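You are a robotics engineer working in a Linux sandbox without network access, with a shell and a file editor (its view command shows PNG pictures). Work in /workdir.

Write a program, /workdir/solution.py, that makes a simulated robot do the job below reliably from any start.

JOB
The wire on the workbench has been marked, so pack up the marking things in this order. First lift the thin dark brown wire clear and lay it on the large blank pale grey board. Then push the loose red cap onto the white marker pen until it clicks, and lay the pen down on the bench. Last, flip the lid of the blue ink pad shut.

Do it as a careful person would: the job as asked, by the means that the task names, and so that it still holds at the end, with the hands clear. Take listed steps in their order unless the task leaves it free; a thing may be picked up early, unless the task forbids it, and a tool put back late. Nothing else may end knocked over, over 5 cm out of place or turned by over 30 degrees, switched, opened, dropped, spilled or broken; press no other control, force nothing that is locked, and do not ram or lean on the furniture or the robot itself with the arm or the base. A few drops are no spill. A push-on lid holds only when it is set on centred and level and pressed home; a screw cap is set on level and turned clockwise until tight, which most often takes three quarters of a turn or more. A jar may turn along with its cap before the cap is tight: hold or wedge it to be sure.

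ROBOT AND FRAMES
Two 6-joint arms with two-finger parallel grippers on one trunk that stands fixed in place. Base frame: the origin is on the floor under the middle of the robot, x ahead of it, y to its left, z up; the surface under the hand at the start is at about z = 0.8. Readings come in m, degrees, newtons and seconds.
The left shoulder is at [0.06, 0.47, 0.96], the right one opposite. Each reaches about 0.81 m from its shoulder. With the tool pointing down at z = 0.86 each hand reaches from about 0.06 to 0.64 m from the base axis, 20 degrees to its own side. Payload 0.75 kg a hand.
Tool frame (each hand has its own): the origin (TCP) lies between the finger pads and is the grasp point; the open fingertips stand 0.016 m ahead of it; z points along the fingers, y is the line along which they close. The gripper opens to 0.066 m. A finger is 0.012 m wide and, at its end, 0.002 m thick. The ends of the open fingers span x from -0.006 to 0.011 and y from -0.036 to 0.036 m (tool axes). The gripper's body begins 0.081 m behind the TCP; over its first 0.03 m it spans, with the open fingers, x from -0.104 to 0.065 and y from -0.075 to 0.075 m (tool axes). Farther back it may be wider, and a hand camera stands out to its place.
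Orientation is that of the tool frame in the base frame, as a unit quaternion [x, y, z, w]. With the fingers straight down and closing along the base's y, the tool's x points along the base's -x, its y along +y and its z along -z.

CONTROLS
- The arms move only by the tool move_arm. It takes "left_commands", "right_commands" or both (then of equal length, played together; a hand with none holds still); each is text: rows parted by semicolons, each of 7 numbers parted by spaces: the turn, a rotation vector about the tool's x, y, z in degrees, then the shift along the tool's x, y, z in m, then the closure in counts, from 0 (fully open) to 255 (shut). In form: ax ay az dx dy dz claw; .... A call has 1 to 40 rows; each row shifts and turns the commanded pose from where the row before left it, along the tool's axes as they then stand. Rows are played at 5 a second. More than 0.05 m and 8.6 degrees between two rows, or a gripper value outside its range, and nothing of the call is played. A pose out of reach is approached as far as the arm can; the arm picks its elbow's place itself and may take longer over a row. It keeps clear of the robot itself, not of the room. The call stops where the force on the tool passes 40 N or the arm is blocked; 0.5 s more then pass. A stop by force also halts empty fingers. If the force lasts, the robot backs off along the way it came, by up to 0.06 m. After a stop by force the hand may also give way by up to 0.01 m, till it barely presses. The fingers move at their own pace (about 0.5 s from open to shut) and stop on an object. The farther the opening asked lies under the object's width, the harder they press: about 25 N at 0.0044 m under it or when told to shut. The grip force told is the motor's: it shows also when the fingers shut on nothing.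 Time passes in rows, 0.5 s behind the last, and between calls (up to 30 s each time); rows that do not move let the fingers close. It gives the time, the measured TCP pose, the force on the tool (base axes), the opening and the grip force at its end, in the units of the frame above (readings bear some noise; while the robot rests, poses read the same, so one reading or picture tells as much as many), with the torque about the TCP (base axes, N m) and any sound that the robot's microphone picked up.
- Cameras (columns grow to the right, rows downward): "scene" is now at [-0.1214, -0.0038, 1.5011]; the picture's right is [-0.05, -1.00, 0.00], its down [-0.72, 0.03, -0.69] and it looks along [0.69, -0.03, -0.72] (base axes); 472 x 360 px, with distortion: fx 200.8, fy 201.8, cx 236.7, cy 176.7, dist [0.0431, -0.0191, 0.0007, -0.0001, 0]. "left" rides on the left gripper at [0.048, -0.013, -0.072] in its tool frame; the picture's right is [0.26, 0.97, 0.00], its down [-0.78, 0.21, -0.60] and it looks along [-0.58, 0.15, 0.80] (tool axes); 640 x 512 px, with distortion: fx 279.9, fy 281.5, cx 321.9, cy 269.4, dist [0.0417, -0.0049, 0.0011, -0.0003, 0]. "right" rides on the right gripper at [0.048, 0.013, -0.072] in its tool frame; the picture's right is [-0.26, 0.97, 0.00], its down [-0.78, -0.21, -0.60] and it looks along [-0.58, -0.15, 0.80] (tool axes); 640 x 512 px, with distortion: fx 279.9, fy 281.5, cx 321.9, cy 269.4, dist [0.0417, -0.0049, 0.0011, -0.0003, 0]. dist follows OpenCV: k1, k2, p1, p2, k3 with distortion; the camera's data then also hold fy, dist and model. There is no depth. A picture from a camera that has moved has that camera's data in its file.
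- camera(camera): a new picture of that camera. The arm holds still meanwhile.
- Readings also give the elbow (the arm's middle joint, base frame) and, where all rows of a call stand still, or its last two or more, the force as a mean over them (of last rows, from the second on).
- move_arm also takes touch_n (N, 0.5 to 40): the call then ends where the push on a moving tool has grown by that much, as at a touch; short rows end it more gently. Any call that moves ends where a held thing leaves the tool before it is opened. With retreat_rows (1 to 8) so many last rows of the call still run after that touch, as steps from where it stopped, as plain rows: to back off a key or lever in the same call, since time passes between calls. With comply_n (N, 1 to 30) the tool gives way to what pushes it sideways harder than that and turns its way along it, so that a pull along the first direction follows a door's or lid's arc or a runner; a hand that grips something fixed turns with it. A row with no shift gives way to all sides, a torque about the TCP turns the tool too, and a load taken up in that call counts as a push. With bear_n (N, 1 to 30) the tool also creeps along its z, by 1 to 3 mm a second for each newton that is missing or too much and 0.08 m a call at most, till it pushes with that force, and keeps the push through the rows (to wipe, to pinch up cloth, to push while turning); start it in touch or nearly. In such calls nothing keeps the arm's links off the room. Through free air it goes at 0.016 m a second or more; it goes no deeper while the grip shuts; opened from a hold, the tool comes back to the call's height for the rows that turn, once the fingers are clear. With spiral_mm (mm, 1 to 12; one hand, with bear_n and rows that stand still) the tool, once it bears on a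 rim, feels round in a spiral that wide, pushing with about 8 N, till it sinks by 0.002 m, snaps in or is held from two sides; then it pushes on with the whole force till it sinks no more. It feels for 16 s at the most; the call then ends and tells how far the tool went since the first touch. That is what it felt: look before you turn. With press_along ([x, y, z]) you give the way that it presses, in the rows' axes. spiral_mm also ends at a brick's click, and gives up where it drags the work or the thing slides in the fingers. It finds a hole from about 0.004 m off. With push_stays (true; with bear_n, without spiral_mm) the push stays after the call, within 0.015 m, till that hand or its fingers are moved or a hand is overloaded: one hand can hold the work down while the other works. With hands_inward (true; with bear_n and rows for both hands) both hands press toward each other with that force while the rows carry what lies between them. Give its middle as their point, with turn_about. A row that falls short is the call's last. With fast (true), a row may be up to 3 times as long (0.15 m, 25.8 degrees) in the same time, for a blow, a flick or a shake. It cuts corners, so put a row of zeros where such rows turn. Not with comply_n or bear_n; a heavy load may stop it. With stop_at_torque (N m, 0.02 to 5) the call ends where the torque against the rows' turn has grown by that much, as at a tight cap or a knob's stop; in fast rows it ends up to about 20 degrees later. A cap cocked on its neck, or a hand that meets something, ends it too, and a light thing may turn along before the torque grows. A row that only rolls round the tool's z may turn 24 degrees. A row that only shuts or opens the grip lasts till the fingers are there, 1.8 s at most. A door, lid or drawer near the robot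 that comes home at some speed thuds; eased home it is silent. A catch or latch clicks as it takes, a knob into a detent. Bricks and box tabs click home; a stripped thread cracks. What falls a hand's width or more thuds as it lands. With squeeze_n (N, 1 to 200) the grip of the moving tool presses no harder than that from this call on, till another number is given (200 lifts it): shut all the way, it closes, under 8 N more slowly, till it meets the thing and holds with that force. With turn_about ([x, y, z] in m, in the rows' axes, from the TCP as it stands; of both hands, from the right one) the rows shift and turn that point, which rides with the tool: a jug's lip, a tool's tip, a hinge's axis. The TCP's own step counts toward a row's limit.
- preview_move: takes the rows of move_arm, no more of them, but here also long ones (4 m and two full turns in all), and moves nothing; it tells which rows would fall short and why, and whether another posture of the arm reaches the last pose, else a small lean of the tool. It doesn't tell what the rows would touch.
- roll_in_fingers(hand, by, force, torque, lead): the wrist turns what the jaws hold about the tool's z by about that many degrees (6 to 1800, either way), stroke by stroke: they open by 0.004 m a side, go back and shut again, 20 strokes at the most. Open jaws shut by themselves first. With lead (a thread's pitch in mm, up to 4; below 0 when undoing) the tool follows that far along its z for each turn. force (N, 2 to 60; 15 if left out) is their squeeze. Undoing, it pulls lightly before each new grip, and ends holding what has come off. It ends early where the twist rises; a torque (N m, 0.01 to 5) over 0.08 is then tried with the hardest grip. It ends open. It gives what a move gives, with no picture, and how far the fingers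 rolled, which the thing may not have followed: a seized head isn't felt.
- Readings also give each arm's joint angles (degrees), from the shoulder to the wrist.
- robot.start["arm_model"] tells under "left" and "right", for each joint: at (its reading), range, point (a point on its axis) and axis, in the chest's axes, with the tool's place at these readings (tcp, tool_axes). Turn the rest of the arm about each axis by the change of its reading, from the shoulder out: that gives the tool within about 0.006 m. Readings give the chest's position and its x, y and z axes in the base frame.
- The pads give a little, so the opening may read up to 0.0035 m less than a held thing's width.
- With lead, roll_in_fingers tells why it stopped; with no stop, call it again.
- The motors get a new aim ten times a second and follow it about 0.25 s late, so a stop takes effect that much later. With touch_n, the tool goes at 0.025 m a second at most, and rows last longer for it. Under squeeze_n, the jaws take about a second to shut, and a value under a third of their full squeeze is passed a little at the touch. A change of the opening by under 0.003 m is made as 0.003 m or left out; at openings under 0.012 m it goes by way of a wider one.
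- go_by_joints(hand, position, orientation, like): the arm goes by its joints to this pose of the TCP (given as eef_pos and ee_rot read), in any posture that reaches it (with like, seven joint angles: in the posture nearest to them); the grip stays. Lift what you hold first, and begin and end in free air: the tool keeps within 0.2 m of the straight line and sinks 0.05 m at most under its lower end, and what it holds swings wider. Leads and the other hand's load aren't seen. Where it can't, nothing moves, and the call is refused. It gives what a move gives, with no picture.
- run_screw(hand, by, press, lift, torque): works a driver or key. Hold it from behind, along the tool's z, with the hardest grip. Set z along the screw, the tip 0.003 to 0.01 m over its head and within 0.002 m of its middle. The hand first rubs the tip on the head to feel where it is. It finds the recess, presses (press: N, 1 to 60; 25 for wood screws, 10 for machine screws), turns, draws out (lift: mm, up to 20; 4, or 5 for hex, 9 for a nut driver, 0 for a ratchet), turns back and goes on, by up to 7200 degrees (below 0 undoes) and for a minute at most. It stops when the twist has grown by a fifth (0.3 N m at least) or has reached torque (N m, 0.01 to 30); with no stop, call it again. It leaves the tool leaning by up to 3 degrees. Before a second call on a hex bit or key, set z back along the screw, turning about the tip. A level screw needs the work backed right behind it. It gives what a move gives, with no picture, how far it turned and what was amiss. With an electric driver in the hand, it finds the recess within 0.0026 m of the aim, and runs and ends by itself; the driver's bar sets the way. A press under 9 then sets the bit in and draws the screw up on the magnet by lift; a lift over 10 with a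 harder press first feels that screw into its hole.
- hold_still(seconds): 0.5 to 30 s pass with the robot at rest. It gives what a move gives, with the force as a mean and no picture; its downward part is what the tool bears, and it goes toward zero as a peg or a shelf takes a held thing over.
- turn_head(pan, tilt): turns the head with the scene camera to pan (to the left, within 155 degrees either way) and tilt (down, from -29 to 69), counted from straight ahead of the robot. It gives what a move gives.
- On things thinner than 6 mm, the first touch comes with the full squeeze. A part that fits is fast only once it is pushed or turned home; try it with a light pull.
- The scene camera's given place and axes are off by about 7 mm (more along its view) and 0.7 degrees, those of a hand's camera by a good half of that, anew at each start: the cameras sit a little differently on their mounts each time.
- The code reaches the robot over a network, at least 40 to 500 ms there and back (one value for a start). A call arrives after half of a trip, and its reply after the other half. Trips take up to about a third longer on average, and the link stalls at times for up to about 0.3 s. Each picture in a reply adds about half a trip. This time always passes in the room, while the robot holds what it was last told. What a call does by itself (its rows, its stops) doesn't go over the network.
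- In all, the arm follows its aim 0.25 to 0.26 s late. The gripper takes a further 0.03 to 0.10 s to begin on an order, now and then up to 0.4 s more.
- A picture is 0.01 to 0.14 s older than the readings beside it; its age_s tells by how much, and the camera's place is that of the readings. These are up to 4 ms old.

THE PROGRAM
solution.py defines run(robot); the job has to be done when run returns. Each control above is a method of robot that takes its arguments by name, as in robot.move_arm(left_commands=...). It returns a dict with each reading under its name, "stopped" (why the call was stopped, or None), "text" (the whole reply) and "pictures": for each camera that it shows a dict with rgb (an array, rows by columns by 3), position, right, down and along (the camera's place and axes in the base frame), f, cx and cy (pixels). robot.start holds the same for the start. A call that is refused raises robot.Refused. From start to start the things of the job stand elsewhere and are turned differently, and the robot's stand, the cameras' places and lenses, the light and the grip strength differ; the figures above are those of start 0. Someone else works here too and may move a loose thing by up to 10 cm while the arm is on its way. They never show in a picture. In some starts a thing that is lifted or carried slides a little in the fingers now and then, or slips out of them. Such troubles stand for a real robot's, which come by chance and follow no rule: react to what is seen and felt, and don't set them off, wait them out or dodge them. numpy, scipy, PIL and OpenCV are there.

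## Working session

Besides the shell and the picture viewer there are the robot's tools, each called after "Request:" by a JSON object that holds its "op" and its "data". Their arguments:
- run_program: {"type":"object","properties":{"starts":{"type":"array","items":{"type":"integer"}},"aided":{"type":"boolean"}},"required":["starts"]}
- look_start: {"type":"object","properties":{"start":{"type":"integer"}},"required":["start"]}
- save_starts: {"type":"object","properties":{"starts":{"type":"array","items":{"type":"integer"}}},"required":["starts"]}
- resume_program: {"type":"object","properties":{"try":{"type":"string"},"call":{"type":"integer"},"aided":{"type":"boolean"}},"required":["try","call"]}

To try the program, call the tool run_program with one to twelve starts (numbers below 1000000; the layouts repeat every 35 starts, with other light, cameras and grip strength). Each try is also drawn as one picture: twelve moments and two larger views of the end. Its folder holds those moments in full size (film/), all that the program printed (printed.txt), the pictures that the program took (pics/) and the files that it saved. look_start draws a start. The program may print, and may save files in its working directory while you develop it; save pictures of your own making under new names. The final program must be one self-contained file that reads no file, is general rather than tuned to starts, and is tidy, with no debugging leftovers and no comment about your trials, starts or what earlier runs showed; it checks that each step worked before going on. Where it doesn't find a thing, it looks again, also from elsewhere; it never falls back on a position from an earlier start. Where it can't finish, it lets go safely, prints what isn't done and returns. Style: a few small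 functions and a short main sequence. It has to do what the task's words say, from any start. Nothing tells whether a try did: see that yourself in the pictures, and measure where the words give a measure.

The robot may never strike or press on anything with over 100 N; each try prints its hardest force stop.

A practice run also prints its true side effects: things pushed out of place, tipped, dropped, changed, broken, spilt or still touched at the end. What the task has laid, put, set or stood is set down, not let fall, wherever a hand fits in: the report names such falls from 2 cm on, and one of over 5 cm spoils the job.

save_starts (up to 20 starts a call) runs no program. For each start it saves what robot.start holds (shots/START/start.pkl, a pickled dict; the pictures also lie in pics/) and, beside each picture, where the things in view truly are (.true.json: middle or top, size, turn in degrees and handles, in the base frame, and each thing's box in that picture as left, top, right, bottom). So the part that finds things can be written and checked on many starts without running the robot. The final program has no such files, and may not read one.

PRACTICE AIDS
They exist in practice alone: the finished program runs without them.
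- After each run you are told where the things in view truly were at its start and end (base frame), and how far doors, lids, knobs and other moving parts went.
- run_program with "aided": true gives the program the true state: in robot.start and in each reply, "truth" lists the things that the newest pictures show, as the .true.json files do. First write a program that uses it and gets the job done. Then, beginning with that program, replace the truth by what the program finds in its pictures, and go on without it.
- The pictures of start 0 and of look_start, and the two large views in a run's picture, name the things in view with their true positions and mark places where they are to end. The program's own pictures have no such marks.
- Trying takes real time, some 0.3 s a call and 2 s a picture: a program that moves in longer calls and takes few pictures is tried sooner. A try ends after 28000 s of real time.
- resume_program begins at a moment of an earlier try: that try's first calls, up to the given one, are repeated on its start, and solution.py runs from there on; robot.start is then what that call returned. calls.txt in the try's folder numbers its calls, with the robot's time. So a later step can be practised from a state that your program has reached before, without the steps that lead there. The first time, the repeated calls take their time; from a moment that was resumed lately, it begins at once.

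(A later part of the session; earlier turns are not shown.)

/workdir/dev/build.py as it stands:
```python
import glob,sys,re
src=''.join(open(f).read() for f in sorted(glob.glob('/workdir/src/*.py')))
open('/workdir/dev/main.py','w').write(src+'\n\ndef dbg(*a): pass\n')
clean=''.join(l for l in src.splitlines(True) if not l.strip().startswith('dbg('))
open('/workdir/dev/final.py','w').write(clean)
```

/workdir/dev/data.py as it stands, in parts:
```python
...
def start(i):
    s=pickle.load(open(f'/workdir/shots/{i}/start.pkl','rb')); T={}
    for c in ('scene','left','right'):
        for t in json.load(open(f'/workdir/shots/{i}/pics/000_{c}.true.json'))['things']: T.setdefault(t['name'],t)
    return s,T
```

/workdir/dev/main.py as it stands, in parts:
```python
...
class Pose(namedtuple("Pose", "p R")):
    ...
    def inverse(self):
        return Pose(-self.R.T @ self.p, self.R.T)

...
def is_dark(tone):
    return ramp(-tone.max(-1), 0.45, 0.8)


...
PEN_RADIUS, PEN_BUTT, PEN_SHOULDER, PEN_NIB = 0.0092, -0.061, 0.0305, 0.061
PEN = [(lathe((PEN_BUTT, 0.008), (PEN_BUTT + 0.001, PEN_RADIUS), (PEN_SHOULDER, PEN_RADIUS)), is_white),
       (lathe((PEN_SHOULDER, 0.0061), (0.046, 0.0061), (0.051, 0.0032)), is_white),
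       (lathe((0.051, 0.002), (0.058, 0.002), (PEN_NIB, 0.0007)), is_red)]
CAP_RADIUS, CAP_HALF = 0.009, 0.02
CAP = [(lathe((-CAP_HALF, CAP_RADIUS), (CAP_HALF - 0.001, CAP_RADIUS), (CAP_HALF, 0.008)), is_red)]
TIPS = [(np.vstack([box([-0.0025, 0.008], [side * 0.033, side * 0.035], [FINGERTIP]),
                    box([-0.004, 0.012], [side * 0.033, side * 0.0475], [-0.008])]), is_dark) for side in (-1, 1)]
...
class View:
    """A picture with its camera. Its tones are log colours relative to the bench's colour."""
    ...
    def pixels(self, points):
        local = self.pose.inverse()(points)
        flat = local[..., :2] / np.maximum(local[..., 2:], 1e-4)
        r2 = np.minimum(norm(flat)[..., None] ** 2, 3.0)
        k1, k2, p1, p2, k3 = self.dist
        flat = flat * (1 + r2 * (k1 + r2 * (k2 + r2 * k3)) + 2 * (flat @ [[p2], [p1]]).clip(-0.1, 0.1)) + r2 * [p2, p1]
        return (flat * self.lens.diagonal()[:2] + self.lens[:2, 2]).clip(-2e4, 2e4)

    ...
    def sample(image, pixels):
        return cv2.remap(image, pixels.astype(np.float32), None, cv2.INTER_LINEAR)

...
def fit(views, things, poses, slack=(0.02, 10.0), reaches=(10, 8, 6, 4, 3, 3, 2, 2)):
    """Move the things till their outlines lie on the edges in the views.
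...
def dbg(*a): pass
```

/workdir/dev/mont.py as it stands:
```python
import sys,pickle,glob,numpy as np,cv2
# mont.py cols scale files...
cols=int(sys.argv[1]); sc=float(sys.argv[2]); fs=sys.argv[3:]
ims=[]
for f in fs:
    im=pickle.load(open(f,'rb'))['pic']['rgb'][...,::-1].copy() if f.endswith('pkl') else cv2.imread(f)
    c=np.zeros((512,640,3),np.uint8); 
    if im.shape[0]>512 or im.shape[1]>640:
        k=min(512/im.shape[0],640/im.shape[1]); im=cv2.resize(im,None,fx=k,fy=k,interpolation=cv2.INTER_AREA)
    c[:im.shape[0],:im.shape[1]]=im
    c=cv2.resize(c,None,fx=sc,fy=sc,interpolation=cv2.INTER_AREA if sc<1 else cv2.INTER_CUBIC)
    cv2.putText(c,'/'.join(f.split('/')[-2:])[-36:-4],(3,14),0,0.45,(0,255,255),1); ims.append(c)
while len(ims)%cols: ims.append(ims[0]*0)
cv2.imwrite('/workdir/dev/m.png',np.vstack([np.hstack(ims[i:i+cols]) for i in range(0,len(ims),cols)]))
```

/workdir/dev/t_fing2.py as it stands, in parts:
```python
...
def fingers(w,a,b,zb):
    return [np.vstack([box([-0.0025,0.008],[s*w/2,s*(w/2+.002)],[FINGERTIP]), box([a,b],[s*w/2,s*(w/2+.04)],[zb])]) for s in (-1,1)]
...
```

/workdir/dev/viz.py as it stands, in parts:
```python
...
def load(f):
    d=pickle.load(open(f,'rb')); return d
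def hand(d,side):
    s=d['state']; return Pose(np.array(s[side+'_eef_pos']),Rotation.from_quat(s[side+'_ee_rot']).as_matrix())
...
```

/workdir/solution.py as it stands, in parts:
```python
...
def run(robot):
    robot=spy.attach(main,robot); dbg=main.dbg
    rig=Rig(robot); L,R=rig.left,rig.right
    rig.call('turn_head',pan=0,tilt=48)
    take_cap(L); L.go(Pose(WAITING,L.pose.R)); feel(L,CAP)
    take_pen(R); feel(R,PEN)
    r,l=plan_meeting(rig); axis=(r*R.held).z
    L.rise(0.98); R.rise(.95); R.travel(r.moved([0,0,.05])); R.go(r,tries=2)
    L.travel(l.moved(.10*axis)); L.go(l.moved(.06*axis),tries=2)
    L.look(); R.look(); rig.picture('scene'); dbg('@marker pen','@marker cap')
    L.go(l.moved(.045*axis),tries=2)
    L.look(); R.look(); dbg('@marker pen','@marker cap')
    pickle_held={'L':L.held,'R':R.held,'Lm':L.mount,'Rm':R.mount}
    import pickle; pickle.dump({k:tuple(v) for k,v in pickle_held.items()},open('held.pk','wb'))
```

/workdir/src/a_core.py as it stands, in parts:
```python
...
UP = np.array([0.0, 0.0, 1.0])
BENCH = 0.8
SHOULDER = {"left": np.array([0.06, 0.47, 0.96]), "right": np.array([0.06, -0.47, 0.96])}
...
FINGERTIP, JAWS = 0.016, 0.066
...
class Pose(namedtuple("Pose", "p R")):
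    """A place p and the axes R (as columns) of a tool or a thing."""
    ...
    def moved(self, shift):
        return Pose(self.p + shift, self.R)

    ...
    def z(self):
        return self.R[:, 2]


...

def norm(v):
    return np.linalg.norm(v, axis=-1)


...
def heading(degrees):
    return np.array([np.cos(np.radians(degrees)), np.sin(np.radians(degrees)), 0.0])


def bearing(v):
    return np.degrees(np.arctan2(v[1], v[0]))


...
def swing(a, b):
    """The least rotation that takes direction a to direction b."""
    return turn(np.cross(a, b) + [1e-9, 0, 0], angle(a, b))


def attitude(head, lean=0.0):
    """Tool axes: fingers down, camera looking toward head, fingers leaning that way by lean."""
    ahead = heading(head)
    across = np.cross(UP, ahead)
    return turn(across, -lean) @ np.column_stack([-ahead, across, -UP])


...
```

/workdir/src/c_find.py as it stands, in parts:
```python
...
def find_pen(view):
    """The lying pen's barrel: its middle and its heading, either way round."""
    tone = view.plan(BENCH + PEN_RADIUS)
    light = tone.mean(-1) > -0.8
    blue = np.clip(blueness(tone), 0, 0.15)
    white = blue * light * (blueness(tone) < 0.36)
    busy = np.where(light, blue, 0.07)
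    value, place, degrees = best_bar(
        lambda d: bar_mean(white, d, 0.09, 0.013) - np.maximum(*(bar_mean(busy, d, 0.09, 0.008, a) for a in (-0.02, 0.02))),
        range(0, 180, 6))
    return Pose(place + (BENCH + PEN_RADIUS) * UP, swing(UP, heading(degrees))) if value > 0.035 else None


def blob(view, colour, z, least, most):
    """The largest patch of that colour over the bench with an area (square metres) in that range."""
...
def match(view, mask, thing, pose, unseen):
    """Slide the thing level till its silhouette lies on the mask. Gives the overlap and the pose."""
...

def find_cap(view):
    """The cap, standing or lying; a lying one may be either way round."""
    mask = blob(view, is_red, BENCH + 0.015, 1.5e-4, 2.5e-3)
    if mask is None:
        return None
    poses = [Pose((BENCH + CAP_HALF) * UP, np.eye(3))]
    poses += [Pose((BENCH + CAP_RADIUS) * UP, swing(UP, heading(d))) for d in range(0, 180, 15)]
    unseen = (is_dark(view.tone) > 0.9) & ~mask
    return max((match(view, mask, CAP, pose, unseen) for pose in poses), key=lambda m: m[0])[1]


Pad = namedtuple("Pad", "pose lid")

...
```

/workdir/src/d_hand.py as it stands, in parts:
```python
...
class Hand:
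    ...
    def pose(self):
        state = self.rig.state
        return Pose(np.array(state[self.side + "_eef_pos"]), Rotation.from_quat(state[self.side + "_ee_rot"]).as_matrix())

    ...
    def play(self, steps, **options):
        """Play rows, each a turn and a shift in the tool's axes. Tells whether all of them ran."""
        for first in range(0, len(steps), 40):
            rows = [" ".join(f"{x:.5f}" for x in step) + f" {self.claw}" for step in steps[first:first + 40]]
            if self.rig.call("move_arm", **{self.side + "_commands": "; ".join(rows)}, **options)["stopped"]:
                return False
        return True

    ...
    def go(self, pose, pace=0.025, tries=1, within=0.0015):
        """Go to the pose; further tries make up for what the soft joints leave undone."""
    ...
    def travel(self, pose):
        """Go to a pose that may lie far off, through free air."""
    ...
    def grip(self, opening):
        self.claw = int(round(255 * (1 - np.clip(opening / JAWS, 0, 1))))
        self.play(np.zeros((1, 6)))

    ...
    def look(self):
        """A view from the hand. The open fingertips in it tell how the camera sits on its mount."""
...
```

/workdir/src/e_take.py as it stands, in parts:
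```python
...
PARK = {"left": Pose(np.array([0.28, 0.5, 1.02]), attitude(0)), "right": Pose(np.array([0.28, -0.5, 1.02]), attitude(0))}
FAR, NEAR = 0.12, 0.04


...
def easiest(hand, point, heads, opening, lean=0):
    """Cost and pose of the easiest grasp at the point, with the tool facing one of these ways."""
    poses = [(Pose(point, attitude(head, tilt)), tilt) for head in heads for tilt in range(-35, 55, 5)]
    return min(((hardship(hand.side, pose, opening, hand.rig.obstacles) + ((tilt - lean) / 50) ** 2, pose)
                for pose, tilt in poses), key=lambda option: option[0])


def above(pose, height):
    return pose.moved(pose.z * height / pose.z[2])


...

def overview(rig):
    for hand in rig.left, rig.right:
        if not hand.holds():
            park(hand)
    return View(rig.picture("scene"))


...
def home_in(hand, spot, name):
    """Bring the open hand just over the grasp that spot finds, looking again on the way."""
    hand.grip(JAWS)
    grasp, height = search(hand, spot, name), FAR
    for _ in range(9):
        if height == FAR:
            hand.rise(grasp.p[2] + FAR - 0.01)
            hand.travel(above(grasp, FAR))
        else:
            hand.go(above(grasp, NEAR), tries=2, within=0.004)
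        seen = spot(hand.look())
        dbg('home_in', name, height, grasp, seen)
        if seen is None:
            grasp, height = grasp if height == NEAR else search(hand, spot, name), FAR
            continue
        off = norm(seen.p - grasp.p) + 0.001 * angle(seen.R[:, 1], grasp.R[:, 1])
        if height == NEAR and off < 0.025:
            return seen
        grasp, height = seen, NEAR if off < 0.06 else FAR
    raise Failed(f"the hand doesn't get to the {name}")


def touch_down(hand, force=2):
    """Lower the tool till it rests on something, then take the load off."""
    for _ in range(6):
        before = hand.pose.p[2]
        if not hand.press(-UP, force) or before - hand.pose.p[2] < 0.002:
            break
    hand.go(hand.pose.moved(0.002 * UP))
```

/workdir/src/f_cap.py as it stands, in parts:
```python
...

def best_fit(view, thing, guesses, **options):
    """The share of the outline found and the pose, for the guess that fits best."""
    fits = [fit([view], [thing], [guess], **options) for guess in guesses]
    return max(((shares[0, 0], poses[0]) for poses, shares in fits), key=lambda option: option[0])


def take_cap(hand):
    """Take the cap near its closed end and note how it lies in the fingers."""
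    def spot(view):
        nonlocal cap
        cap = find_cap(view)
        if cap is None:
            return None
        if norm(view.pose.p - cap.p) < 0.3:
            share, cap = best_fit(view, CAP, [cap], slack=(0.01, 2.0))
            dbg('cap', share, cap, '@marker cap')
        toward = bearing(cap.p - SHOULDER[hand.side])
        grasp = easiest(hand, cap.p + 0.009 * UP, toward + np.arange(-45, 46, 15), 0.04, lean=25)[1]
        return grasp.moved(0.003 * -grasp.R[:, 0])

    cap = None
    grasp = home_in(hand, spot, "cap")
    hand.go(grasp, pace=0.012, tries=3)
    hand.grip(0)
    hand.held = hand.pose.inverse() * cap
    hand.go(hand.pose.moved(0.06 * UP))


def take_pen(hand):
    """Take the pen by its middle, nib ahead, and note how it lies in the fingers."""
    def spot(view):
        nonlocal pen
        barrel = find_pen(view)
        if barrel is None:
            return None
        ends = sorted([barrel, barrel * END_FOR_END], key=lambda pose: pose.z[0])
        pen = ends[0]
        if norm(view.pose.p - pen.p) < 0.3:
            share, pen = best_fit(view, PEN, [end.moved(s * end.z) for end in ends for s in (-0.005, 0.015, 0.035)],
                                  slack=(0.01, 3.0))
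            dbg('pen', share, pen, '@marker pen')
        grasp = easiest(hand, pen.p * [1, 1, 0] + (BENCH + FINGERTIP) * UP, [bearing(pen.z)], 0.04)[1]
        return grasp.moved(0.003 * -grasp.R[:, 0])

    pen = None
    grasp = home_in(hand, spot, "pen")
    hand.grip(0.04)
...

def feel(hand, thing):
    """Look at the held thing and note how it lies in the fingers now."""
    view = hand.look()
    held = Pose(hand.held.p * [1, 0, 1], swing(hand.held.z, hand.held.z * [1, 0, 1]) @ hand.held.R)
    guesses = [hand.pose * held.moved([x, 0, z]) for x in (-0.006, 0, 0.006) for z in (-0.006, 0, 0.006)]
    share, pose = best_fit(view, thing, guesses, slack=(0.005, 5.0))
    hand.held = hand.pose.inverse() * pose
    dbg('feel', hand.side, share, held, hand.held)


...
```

View /workdir/dev/m.png

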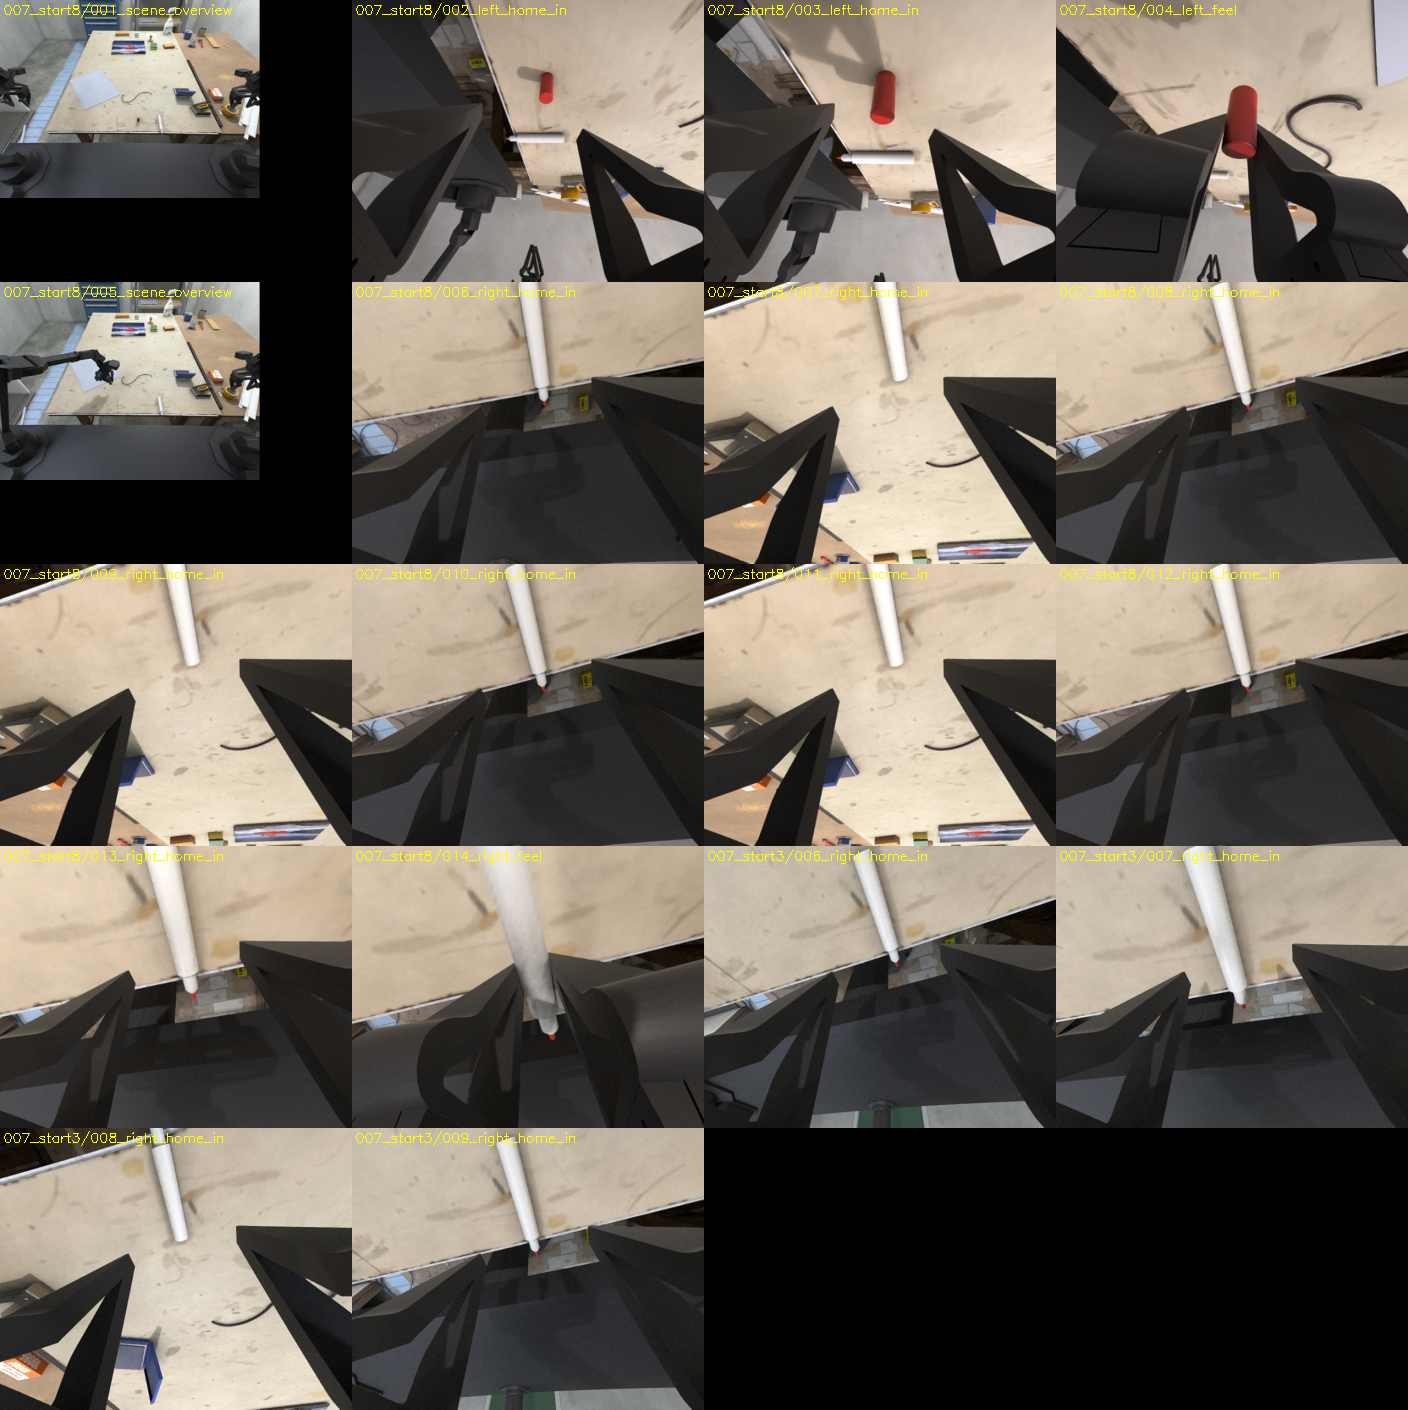

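```bash
cd /workdir; for s in 3 22; do grep -E 'take_cap/(go|grip)| go  L|feel|mount|rise|travel  L|meeting' runs/007_start$s/log.txt | cut -c1-200; echo; done; cd dev; python3 - <<'E'
from viz import *; from data import *
res={'left':[],'right':[]}
for i in range(35):
    s,T=start(i)
    for side in res:
        v=View(s['pictures'][side]); h=hand({'state':s},side)
        (p,),sh=fit([v],[TIPS],[h],(0.004,0.4),(24,20,12,6,3,2))
        res[side].append(np.r_[sh[0,0],1000*(h.inverse()*p).p])
for side,r in res.items():
    r=np.array(r); g=r[r[:,0]>.45]; print(side,len(g),g.mean(0),g.std(0)); print(np.sort(r[:,0]).round(2))
E
```

```text
#3 t4.3 overview/park/travel  L [0.281  0.4998 1.0161] F[9. 0. 5.] o0.0661 g0 
#6 t8.1 take_cap/home_in/travel  L [0.3495 0.0011 0.9413] F[-13.  16.  -2.] o0.0661 g0 
    * mount left [[0.2199]] [0.0008 0.0052 0.0003]
    * mount left [[0.3448]] [0.003  0.0046 0.0066]
#11 t12.2 take_cap/go  L [ 0.3261 -0.0498  0.8238] F[-12.  16.   1.] o0.0661 g0 
#12 t13.0 take_cap/go  L [ 0.3244 -0.0541  0.8264] F[-11.  17.   2.] o0.0661 g0 
#13 t13.8 take_cap/go  L [ 0.3252 -0.0553  0.8265] F[-8. 10.  3.] o0.0661 g0 
#14 t15.0 take_cap/grip  L [ 0.3255 -0.0556  0.8266] F[-11.  16.   3.] o0.0157 g34 
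#15 t16.2 take_cap/go  L [ 0.3243 -0.0519  0.8649] F[-1.  1. -7.] o0.0157 g33 
#16 t18.4 go  L [0.423  0.1158 0.8943] F[ 16. -12.  -4.] o0.0157 g33 
#17 PIC 4 left feel/look
    * feel left 0.8800 [p[0.0093 0.     0.0069] z[-0.441  0.    -0.897]] [p[ 0.0078 -0.0001  0.0065] z[-0.475 -0.02  -0.88 ]]
    * mount right [[0.2466]] [-0.0037  0.003   0.0023]
    * mount right [[0.5265]] [-0.0035  0.002   0.0046]
#25 t28.5 home_in/rise/go  R [ 0.2995 -0.1962  0.9105] F[ 1.  1. -8.] o0.0661 g0 
#33 t41.3 home_in/rise/go  R [ 0.2964 -0.1947  0.9083] F[ 1.  1. -8.] o0.0661 g0 
#41 t53.9 home_in/rise/go  R [ 0.2984 -0.193   0.9087] F[-1.  1. -8.] o0.0661 g0 

#3 t4.9 overview/park/travel  L [0.2813 0.4989 1.0161] F[12. -0.  4.] o0.0660 g0 
#6 t9.4 take_cap/home_in/travel  L [0.3295 0.006  0.9429] F[-11.  14.  -0.] o0.0660 g0 
    * mount left [[0.2338]] [-0.0035 -0.0013  0.0019]
    * mount left [[0.3761]] [-0.0018 -0.0013  0.0059]
#11 t15.1 take_cap/go  L [ 0.3263 -0.0427  0.8209] F[-9. 17.  4.] o0.0660 g0 
#12 t16.1 take_cap/go  L [ 0.3288 -0.0479  0.8247] F[-12.  17.   2.] o0.0660 g0 
#13 t17.1 take_cap/go  L [ 0.3287 -0.0482  0.8249] F[ 3. -4.  3.] o0.0660 g0 
#14 t18.5 take_cap/grip  L [ 0.3278 -0.0479  0.8226] F[ 2. -3.  2.] o0.0166 g22 
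#15 t19.9 take_cap/go  L [ 0.3248 -0.0446  0.86  ] F[-1. -1. -9.] o0.0166 g22 
#16 t22.3 go  L [0.4205 0.1159 0.8944] F[ 15. -12.  -4.] o0.0166 g22 
#17 PIC 4 left feel/look
    * feel left 0.4409 [p[ 0.0073 -0.      0.0056] z[ 0.909  0.    -0.418]] [p[0.0036 0.0008 0.0127] z[ 0.914 -0.084 -0.397]]
    * mount right [[0.061]] [0.0024 0.0049 0.0007]
    * mount right [[0.514]] [0.0015 0.0004 0.0005]
#33 PIC 8 right feel/look
    * feel right 0.8500 [p[0.003 0.    0.006] z[-1.   -0.   -0.01]] [p[ 0.0043 -0.0004  0.0074] z[-1.    -0.001 -0.023]]
    * meeting 2.2828 [p[0.3796 0.026  0.9075] z[ 0.005  0.854 -0.52 ]] [p[0.3669 0.0566 0.945 ] z[ 0.917 -0.163 -0.364]] [  46.   32.    0.   93.   83.   37. -108.] [ 72.  23.   0. 108. -91.  55. -27.
#34 t49.2 rise/go  L [0.4265 0.1403 0.9746] F[ 0. -1. -8.] o0.0166 g22 
#35 t50.8 rise/go  R [ 0.2858 -0.1857  0.9482] F[ 0.  1. -8.] o0.0170 g22 
#38 t57.7 travel  L [0.3689 0.1067 1.0144] F[  5. -15.  -3.] o0.0166 g22 
#39 t59.0 go  L [0.3645 0.0887 1.0093] F[-3. 10.  2.] o0.0166 g22 
#40 t60.0 go  L [0.3653 0.0862 0.9975] F[-5. 14.  0.] o0.0166 g22 

left 34 [ 0.5457  0.6296  0.3554 -1.627 ] [0.0162 3.2603 2.5157 4.2131]
[0.35 0.5  0.51 0.51 0.52 0.52 0.53 0.53 0.54 0.54 0.54 0.54 0.54 0.54 0.55 0.55 0.55 0.55 0.55 0.55 0.55 0.55 0.56 0.56 0.56 0.56 0.56 0.56 0.56 0.56 0.56 0.56 0.56 0.57 0.57]
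right 14 [ 0.4937 -0.2511  0.6589 -0.9006] [0.0256 2.6952 2.7993 3.8867]
[0.21 0.33 0.35 0.35 0.36 0.37 0.37 0.38 0.38 0.4  0.4  0.4  0.41 0.42 0.42 0.42 0.43 0.43 0.43 0.44 0.45 0.45 0.46 0.47 0.47 0.48 0.48 0.49 0.49 0.5  0.51 0.52 0.52 0.53 0.54]
```

```bash
cd /workdir; grep -E '\* (cap|pen) ' runs/007_start22/log.txt | cut -c1-200; python3 dev/mont.py 3 0.7 runs/007_start22/00[1-478]*.pkl
```

```text
    * cap 0.6406 [p[ 0.3326 -0.0326  0.8169] z[ 0.002 -0.003  1.   ]] {'centre': [0.33, -0.05, 0.82], 'yaw': -90.0, 'tilt': 0}
    * cap 0.5851 [p[ 0.3288 -0.0438  0.8144] z[ 0.234  0.972 -0.009]] {'centre': [0.33, -0.05, 0.82], 'yaw': -90.0, 'tilt': 0}
    * pen 0.9130 [p[ 0.2883 -0.1769  0.8032] z[-1.     0.021  0.01 ]] {'centre': [0.299, -0.18, 0.809], 'yaw': -90.0, 'tilt': 90}
    * pen 0.9836 [p[ 0.2914 -0.1816  0.8055] z[-0.999  0.032  0.012]] {'centre': [0.299, -0.18, 0.809], 'yaw': -90.0, 'tilt': 90}
```

View /workdir/dev/m.png

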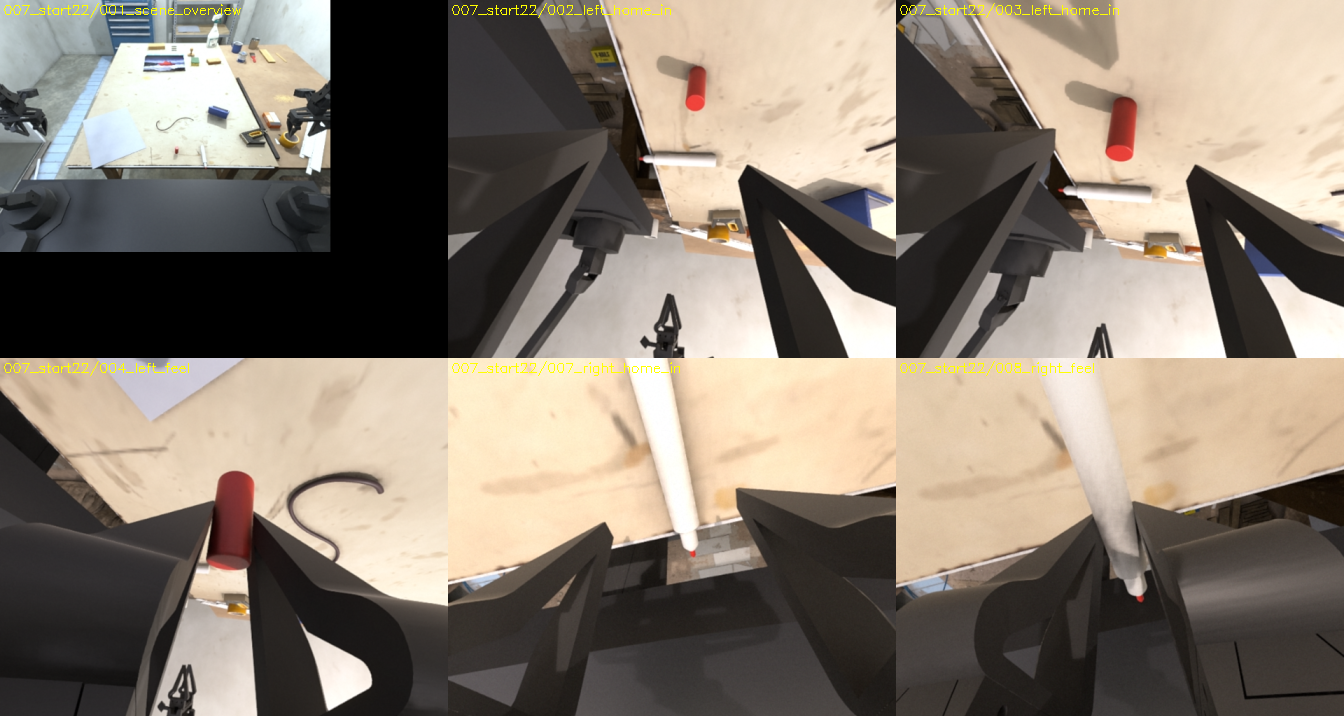

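```bash
cd /workdir; python3 - <<'E'
p='src/c_find.py'; s=open(p).read()
a=s.index('def find_cap(view):'); b=s.index('Pad = namedtuple')
s=s[:a]+'''def best_fit(view, thing, guesses, **options):
    """Score and pose for the guess that fits best, by its outline and by the colours of its parts."""
    def tried(guess):
        (pose,), share = fit([view], [thing], [guess], **options)
        tones = view.sample(view.tone, view.pixels(pose([part.mean(0) for part, _ in thing]))[None])[0]
        return share[0, 0] + 0.1 * sum(colour(tone) for (_, colour), tone in zip(thing, tones)), pose

    return max(map(tried, guesses), key=first)


def is_close(view, pose):
    return norm(view.pose.p - pose.p) < 0.35


def find_cap(view):
    """The cap, standing or lying; a lying one may be either way round."""
    mask = blob(view, is_red, BENCH + 0.015, 1.5e-4, 2.5e-3)
    if mask is None:
        return None
    unseen = (is_dark(view.tone) > 0.9) & ~mask
    standing = match(view, mask, CAP, Pose((BENCH + CAP_HALF) * UP, np.eye(3)), unseen)[1]
    if not is_close(view, standing):
        return standing
    lying = max((match(view, mask, CAP, Pose((BENCH + CAP_RADIUS) * UP, swing(UP, heading(d))), unseen)
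                 for d in range(0, 180, 15)), key=first)[1]
    dbg('find_cap', best_fit(view, CAP, [standing], slack=(0.02, 4.0)), best_fit(view, CAP, [lying], slack=(0.02, 4.0)))
    score, cap = best_fit(view, CAP, [standing, lying], slack=(0.02, 4.0))
    return cap if score > 0.4 else None


'''+s[b:]
s=s.replace('''    return Pose(place + (BENCH + PEN_RADIUS) * UP, swing(UP, heading(degrees))) if value > 0.035 else None
''','''    ends = [Pose(place + (BENCH + PEN_RADIUS) * UP, swing(UP, heading(d))) for d in (degrees, degrees + 180)]
    if value < 0.035:
        return None
    if not is_close(view, ends[0]):
        return min(ends, key=lambda pose: pose.z[0])
    dbg('find_pen', [best_fit(view, PEN, [end.moved(s * end.z) for s in (-0.005, 0.015, 0.035)], slack=(0.015, 4.0))[0] for end in ends])
    score, pen = best_fit(view, PEN, [end.moved(s * end.z) for end in ends for s in (-0.005, 0.015, 0.035)],
                          slack=(0.015, 4.0))
    return pen if score > 0.5 else None
''').replace('''"""The lying pen's barrel: its middle and its heading, either way round."""''','''"""The lying pen. From afar its nib doesn't show, and it may be the other way round."""''')
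s=s.replace("key=lambda m: m[0]","key=first")
open(p,'w').write(s)
p='src/a_core.py'; s=open(p).read()
s=s.replace('''def norm(v):''','''def first(option):
    return option[0]


def norm(v):''')
open(p,'w').write(s)
p='src/d_hand.py'; s=open(p).read()
s=s.replace('for first in range(0, len(steps), 40)','for start in range(0, len(steps), 40)').replace('steps[first:first + 40]','steps[start:start + 40]')
open(p,'w').write(s)
p='src/e_take.py'; s=open(p).read()
s=s.replace("key=lambda option: option[0]","key=first")
s=s.replace("hand.travel(above(grasp, FAR))","hand.travel(above(grasp, FAR).moved(0.025 * grasp.R[:, 0]))")
s=s.replace('''def overview(rig):''','''def calibrate(hand):
    """Hold the open fingers over bare bench till the camera has seen them well."""
    side = np.sign(SHOULDER[hand.side][1])
    for x, y in (0.33, 0.2), (0.36, 0.1), (0.3, 0.3):
        if hand.sureness < 0.5:
            hand.travel(Pose(np.array([x, side * y, 0.97]), attitude(-side * 25)))
            hand.look()


def overview(rig):''')
open(p,'w').write(s)
p='src/f_cap.py'; s=open(p).read()
s=s.replace("key=lambda option: option[0]","key=first")
a=s.index('def best_fit'); b=s.index('def feel')
s=s[:a]+'''def take_cap(hand):
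    """Take the cap near its closed end and note how it lies in the fingers."""
    def spot(view):
        nonlocal cap
        cap = find_cap(view)
        if cap is None:
            return None
        dbg('cap', cap, '@marker cap')
        toward = bearing(cap.p - SHOULDER[hand.side])
        return easiest(hand, cap(0.006 * UP), toward + np.arange(-45, 46, 15), 0.04, lean=15)[1]

    cap = None
    grasp = home_in(hand, spot, "cap")
    hand.go(grasp, pace=0.012, tries=4, within=0.001)
    hand.grip(0)
    hand.held = hand.pose.inverse() * cap
    feel(hand, CAP)
    hand.go(hand.pose.moved(0.06 * UP))


def take_pen(hand):
    """Take the pen by its middle, nib ahead, and note how it lies in the fingers."""
    def spot(view):
        nonlocal pen
        pen = find_pen(view)
        if pen is None:
            return None
        dbg('pen', pen, '@marker pen')
        return easiest(hand, pen.p * [1, 1, 0] + (BENCH + FINGERTIP) * UP, [bearing(pen.z)], 0.04)[1]

    pen = None
    grasp = home_in(hand, spot, "pen")
    hand.grip(0.04)
    hand.go(above(grasp, 0.008), pace=0.012, tries=2)
    touch_down(hand)
    hand.grip(0)
    hand.held = Pose(np.array([0.003, 0, 0.007]), hand.pose.R.T @ pen.R)
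    hand.go(hand.pose.moved(0.06 * UP))
    return pen


'''+s[b:]
open(p,'w').write(s)
p='src/e_take.py'; s=open(p).read()
s=s.replace("poses = [(Pose(point, attitude(head, tilt)), tilt) for head in heads for tilt in range(-35, 55, 5)]","poses = [(Pose(point, attitude(head, tilt)) * TO_PAD.inverse(), tilt) for head in heads for tilt in range(-35, 55, 5)]")
s=s.replace("FAR, NEAR = 0.12, 0.04","FAR, NEAR = 0.12, 0.04\nTO_PAD = Pose(np.array([0.002, 0.0, 0.002]), np.eye(3))")
open(p,'w').write(s)
E
python3 dev/build.py; cd dev; cat > t_cp.py <<'E'
from viz import *; import glob,sys,time
M.dbg=lambda *a: print('    ',[ (round(float(x[0]),2)) if isinstance(x,tuple) else np.round(x,2) if isinstance(x,list) else x for x in a])
for f in sorted(glob.glob('../runs/007*/*home_in.pkl'))+sorted(glob.glob('../runs/00[45]*/*cap_[ab].pkl')):
    d=load(f); v=View(d['pic']); t=time.time()
    p=find_cap(v) if 'left' in f else find_pen(v)
    print(f[8:],None if p is None else (p.p,p.z),'%.1fs'%(time.time()-t))
E
python3 t_cp.py | cut -c1-160
```

```text
     ['find_cap', 1.08, 0.73]
007_start22/002_left_home_in.pkl (array([ 0.3323, -0.0365,  0.8111]), array([ 0.0071, -0.0534,  0.9985])) 0.1s
     ['find_cap', 1.1, 0.67]
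007_start22/003_left_home_in.pkl (array([ 0.3304, -0.0421,  0.8136]), array([ 0.0057, -0.0811,  0.9967])) 0.1s
     ['find_pen', array([1.  , 1.21])]
007_start22/006_right_home_in.pkl (array([ 0.2883, -0.1769,  0.803 ]), array([-0.9997,  0.021 ,  0.0126])) 1.1s
     ['find_pen', array([1.08, 1.28])]
007_start22/007_right_home_in.pkl (array([ 0.2922, -0.1803,  0.8058]), array([-0.9994,  0.0302,  0.0147])) 1.1s
     ['find_cap', 1.1, 0.71]
007_start3/002_left_home_in.pkl (array([ 0.3269, -0.0424,  0.8113]), array([-0.038 , -0.0323,  0.9988])) 0.1s
     ['find_cap', 1.04, 0.68]
007_start3/003_left_home_in.pkl (array([ 0.3248, -0.0438,  0.8147]), array([-0.041 , -0.0511,  0.9979])) 0.1s
     ['find_pen', array([0.99, 1.21])]
007_start3/006_right_home_in.pkl (array([ 0.3033, -0.195 ,  0.8044]), array([-0.9969, -0.0783, -0.0102])) 1.0s
     ['find_pen', array([1.01, 1.18])]
007_start3/007_right_home_in.pkl (array([ 0.3003, -0.19  ,  0.8064]), array([-0.9964, -0.0841, -0.0091])) 1.0s
     ['find_pen', array([0.93, 1.13])]
007_start3/008_right_home_in.pkl (array([ 0.2998, -0.1898,  0.8042]), array([-0.9976, -0.0684, -0.007 ])) 1.0s
     ['find_pen', array([0.96, 1.1 ])]
007_start3/009_right_home_in.pkl (array([ 0.3073, -0.1949,  0.8048]), array([-0.9972, -0.0753, -0.0019])) 1.0s
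     ['find_pen', array([1.02, 1.1 ])]
007_start3/010_right_home_in.pkl (array([ 0.3052, -0.1899,  0.8073]), array([-0.9964, -0.0845, -0.0016])) 1.0s
     ['find_pen', array([1.  , 1.04])]
007_start3/011_right_home_in.pkl (array([ 0.3044, -0.1902,  0.8047]), array([-0.9977, -0.0673, -0.0013])) 1.0s
     ['find_pen', array([0.95, 1.21])]
007_start3/012_right_home_in.pkl (array([ 0.3023, -0.1952,  0.8044]), array([-0.9972, -0.0747, -0.0067])) 1.0s
     ['find_pen', array([1.02, 1.12])]
007_start3/013_right_home_in.pkl (array([ 0.3053, -0.19  ,  0.8077]), array([-0.9964, -0.0847,  0.0002])) 1.0s
     ['find_pen', array([1.01, 1.07])]
007_start3/014_right_home_in.pkl (array([ 0.3042, -0.1903,  0.8048]), array([-0.998 , -0.0638, -0.0013])) 1.0s
     ['find_cap', 1.1, 0.84]
007_start8/002_left_home_in.pkl (array([ 0.3301, -0.055 ,  0.814 ]), array([ 0.0325, -0.0315,  0.999 ])) 0.1s
     ['find_cap', 1.1, 0.67]
007_start8/003_left_home_in.pkl (array([ 0.3308, -0.053 ,  0.8179]), array([ 0.0308, -0.0477,  0.9984])) 0.1s
     ['find_pen', array([1.22, 1.03])]
007_start8/006_right_home_in.pkl (array([ 0.2893, -0.1953,  0.8084]), array([-0.997 ,  0.0713,  0.0285])) 1.0s
     ['find_pen', array([1.1, 1. ])]
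007_start8/007_right_home_in.pkl (array([ 0.2883, -0.1779,  0.8116]), array([-0.9967,  0.0722,  0.0375])) 1.0s
     ['find_pen', array([1.22, 1.01])]
007_start8/008_right_home_in.pkl (array([ 0.2897, -0.1949,  0.8089]), array([-0.9969,  0.074 ,  0.0264])) 1.0s
     ['find_pen', array([1.09, 0.99])]
007_start8/009_right_home_in.pkl (array([ 0.2877, -0.1787,  0.8118]), array([-0.9966,  0.0713,  0.0419])) 1.0s
     ['find_pen', array([1.22, 1.01])]
007_start8/010_right_home_in.pkl (array([ 0.2899, -0.1948,  0.809 ]), array([-0.997 ,  0.074 ,  0.0232])) 1.0s
     ['find_pen', array([1.09, 0.99])]
007_start8/011_right_home_in.pkl (array([ 0.2878, -0.1786,  0.8117]), array([-0.9967,  0.0712,  0.0385])) 1.0s
     ['find_pen', array([1.21, 1.01])]
007_start8/012_right_home_in.pkl (array([ 0.2893, -0.1949,  0.8087]), array([-0.997 ,  0.0739,  0.0215])) 1.0s
     ['find_pen', array([1.02, 1.29])]
007_start8/013_right_home_in.pkl (array([ 0.2972, -0.1962,  0.8105]), array([-0.9954,  0.0853,  0.0428])) 1.0s
     ['find_cap', 1.07, 0.69]
004_start3/007_left_cap_a.pkl (array([ 0.3243, -0.0488,  0.8165]), array([-0.0128, -0.0649,  0.9978])) 0.1s
     ['find_cap', 0.96, 0.53]
004_start3/008_left_cap_b.pkl (array([ 0.323 , -0.0481,  0.8182]), array([-0.0132, -0.0584,  0.9982])) 0.1s
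     ['find_cap', 1.07, 0.33]
005_start3/006_left_cap_a.pkl (array([ 0.33  , -0.0442,  0.8138]), array([-0.0332, -0.045 ,  0.9984])) 0.1s
     ['find_cap', 1.0, 0.52]
005_start3/007_left_cap_b.pkl (array([ 0.323 , -0.0486,  0.8185]), array([-0.0128, -0.0604,  0.9981])) 0.1s
     ['find_cap', 1.09, 0.47]
005_start5/006_left_cap_a.pkl (array([ 0.3801, -0.0683,  0.8187]), array([0.0051, 0.0091, 0.9999])) 0.1s
     ['find_cap', 0.95, 0.5]
005_start5/007_left_cap_b.pkl (array([ 0.3783, -0.0616,  0.8253]), array([ 0.0232, -0.0032,  0.9997])) 0.1s
```

```bash
cd /workdir; sed -i "s/    rig.call('turn_head',pan=0,tilt=48)/    rig.call('turn_head',pan=0,tilt=48); park(L); park(R); calibrate(L); park(L); calibrate(R)/" solution.py; cat solution.py | head -12
```

```text
import sys; sys.path.insert(0,'/workdir/dev')
import main, spy
from main import *
def run(robot):
    robot=spy.attach(main,robot); dbg=main.dbg
    rig=Rig(robot); L,R=rig.left,rig.right
    rig.call('turn_head',pan=0,tilt=48); park(L); park(R); calibrate(L); park(L); calibrate(R)
    take_cap(L); L.go(Pose(WAITING,L.pose.R)); feel(L,CAP)
    take_pen(R); feel(R,PEN)
    r,l=plan_meeting(rig); axis=(r*R.held).z
    L.rise(0.98); R.rise(.95); R.travel(r.moved([0,0,.05])); R.go(r,tries=2)
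    L.travel(l.moved(.10*axis)); L.go(l.moved(.06*axis),tries=2)
```

Request:
{"op": "run_program", "data": {"starts": [3,8,22], "aided": true}}

```text
start 3: the program ran to its end; ended at 62 s after 55 calls; force stops 0; side effects: marker was pushed out of place; marker is still touched; marker/cap is still touched; picture: runs/008_start3/film.png
truly, at the start (base frame, m): brown wire middle [0.524, -0.032, 0.803]; blank backing board middle [0.503, 0.234, 0.801], turned -158.0 degrees; marker pen middle [0.299, -0.18, 0.809], turned -90.0 degrees; ink pad lid middle [0.624, -0.306, 0.84], turned to 110.1 degrees (shut 0.0, open 179.0); marker cap middle [0.33, -0.05, 0.82], turned -90.0 degrees; staple gun lever middle [0.382, -0.468, 0.811], turned to -0.0 degrees (shut 0.0, open 26.0); staple gun middle [0.426, -0.466, 0.811], turned -73.0 degrees; magazine catch middle [0.456, -0.529, 0.811], turned to -0.0 degrees (shut 0.0, open 28.0); ink pad middle [0.6, -0.355, 0.807], turned -26.0 degrees
truly, at the end (base frame, m): brown wire middle [0.524, -0.032, 0.803]; blank backing board middle [0.503, 0.234, 0.801], turned -158.0 degrees; marker pen middle [0.393, 0.022, 0.899], turned 107.0 degrees; ink pad lid middle [0.624, -0.306, 0.84], turned to 110.1 degrees (shut 0.0, open 179.0); marker cap middle [0.353, 0.072, 0.978], turned 31.0 degrees; ink pad middle [0.6, -0.355, 0.807], turned -26.0 degrees
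truly, parts that move: ink pad lid turns from 0 (shut) to 179 (open) degrees: 110.1 at the start, 110.1 to 110.1 on the way, 110.1 at the end; staple gun lever turns from 0 (shut) to 26 (open) degrees: -0 at the start, -0 to -0 on the way, -0 at the end; magazine catch turns from 0 (shut) to 28 (open) degrees: -0 at the start, -0 to -0 on the way, -0 at the end; staple magazine slides from 0 (shut) to 90 (open) mm: 0.3 at the start, 0.3 to 0.3 on the way, 0.3 at the end

start 8: the program ran to its end; ended at 68 s after 56 calls; force stops 0; side effects: marker was pushed out of place; marker is still touched; marker/cap is still touched; picture: runs/008_start8/film.png
truly, at the start (base frame, m): brown wire middle [0.524, -0.032, 0.803]; blank backing board middle [0.617, 0.273, 0.801], turned 32.0 degrees; marker pen middle [0.299, -0.18, 0.809], turned -90.0 degrees; ink pad lid middle [0.519, -0.375, 0.84], turned to 110.1 degrees (shut 0.0, open 179.0); staple gun middle [0.426, -0.466, 0.811], turned -73.0 degrees; staple gun lever middle [0.382, -0.468, 0.811], turned to -0.0 degrees (shut 0.0, open 26.0); staple magazine middle [0.462, -0.486, 0.811], slid to 0.0003 (shut 0.0, open 0.09); marker cap middle [0.33, -0.05, 0.82], turned -90.0 degrees; board offcut middle [0.493, -0.483, 0.801], turned -90.0 degrees; magazine catch middle [0.456, -0.529, 0.811], turned to -0.0 degrees (shut 0.0, open 28.0); ink pad middle [0.573, -0.376, 0.807], turned 88.0 degrees; board offcut middle [0.419, -0.593, 0.776], turned -90.0 degrees; packing tape roll middle [0.411, -0.638, 0.799], turned -90.0 degrees; moulding chip middle [0.458, -0.625, 0.777], turned -90.0 degrees; staple box middle [0.563, -0.618, 0.789], turned 179.0 degrees; moulding length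 middle [0.665, -0.549, 0.782], turned -1.0 degrees
truly, at the end (base frame, m): brown wire middle [0.524, -0.032, 0.803]; blank backing board middle [0.617, 0.273, 0.801], turned 32.0 degrees; marker pen middle [0.421, -0.033, 0.882], turned 103.0 degrees; ink pad lid middle [0.519, -0.375, 0.84], turned to 110.1 degrees (shut 0.0, open 179.0); marker cap middle [0.401, 0.006, 0.983], turned 18.0 degrees; staple gun middle [0.426, -0.466, 0.811], turned -73.0 degrees; staple gun lever middle [0.382, -0.468, 0.811], turned to -0.0 degrees (shut 0.0, open 26.0)
truly, parts that move: ink pad lid turns from 0 (shut) to 179 (open) degrees: 110.1 at the start, 110.1 to 110.1 on the way, 110.1 at the end; staple gun lever turns from 0 (shut) to 26 (open) degrees: -0 at the start, -0 to -0 on the way, -0 at the end; staple magazine slides from 0 (shut) to 90 (open) mm: 0.3 at the start, 0.3 to 0.3 on the way, 0.3 at the end; magazine catch turns from 0 (shut) to 28 (open) degrees: -0 at the start, -0 to -0 on the way, -0 at the end

start 22: the program ran to its end; ended at 76 s after 55 calls; force stops 0; side effects: marker was pushed out of place; marker is still touched; marker/cap is still touched; picture: runs/008_start22/film.png
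truly, at the start (base frame, m): brown wire middle [0.524, -0.032, 0.803]; blank backing board middle [0.45, 0.297, 0.801], turned -154.0 degrees; marker pen middle [0.299, -0.18, 0.809], turned -90.0 degrees; ink pad lid middle [0.569, -0.294, 0.84], turned to 110.1 degrees (shut 0.0, open 179.0); marker cap middle [0.33, -0.05, 0.82], turned -90.0 degrees; staple gun middle [0.426, -0.466, 0.811], turned -73.0 degrees; staple gun lever middle [0.382, -0.468, 0.811], turned to -0.0 degrees (shut 0.0, open 26.0); staple magazine middle [0.462, -0.486, 0.811], slid to 0.0003 (shut 0.0, open 0.09); board offcut middle [0.493, -0.483, 0.801], turned -90.0 degrees; magazine catch middle [0.456, -0.529, 0.811], turned to -0.0 degrees (shut 0.0, open 28.0); ink pad middle [0.617, -0.32, 0.807], turned 61.0 degrees; board offcut middle [0.419, -0.593, 0.776], turned -90.0 degrees; packing tape roll middle [0.411, -0.638, 0.799], turned -90.0 degrees; moulding chip middle [0.458, -0.625, 0.777], turned -90.0 degrees
truly, at the end (base frame, m): brown wire middle [0.524, -0.032, 0.803]; blank backing board middle [0.45, 0.297, 0.801], turned -154.0 degrees; marker pen middle [0.42, -0.029, 0.89], turned 101.0 degrees; ink pad lid middle [0.569, -0.294, 0.84], turned to 110.1 degrees (shut 0.0, open 179.0); marker cap middle [0.398, 0.007, 0.988], turned 16.0 degrees; staple gun middle [0.426, -0.466, 0.811], turned -73.0 degrees; staple gun lever middle [0.382, -0.468, 0.811], turned to -0.0 degrees (shut 0.0, open 26.0)
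truly, parts that move: ink pad lid turns from 0 (shut) to 179 (open) degrees: 110.1 at the start, 110.1 to 110.1 on the way, 110.1 at the end; staple gun lever turns from 0 (shut) to 26 (open) degrees: -0 at the start, -0 to -0 on the way, -0 at the end; staple magazine slides from 0 (shut) to 90 (open) mm: 0.3 at the start, 0.3 to 0.3 on the way, 0.3 at the end; magazine catch turns from 0 (shut) to 28 (open) degrees: -0 at the start, -0 to -0 on the way, -0 at the end
```

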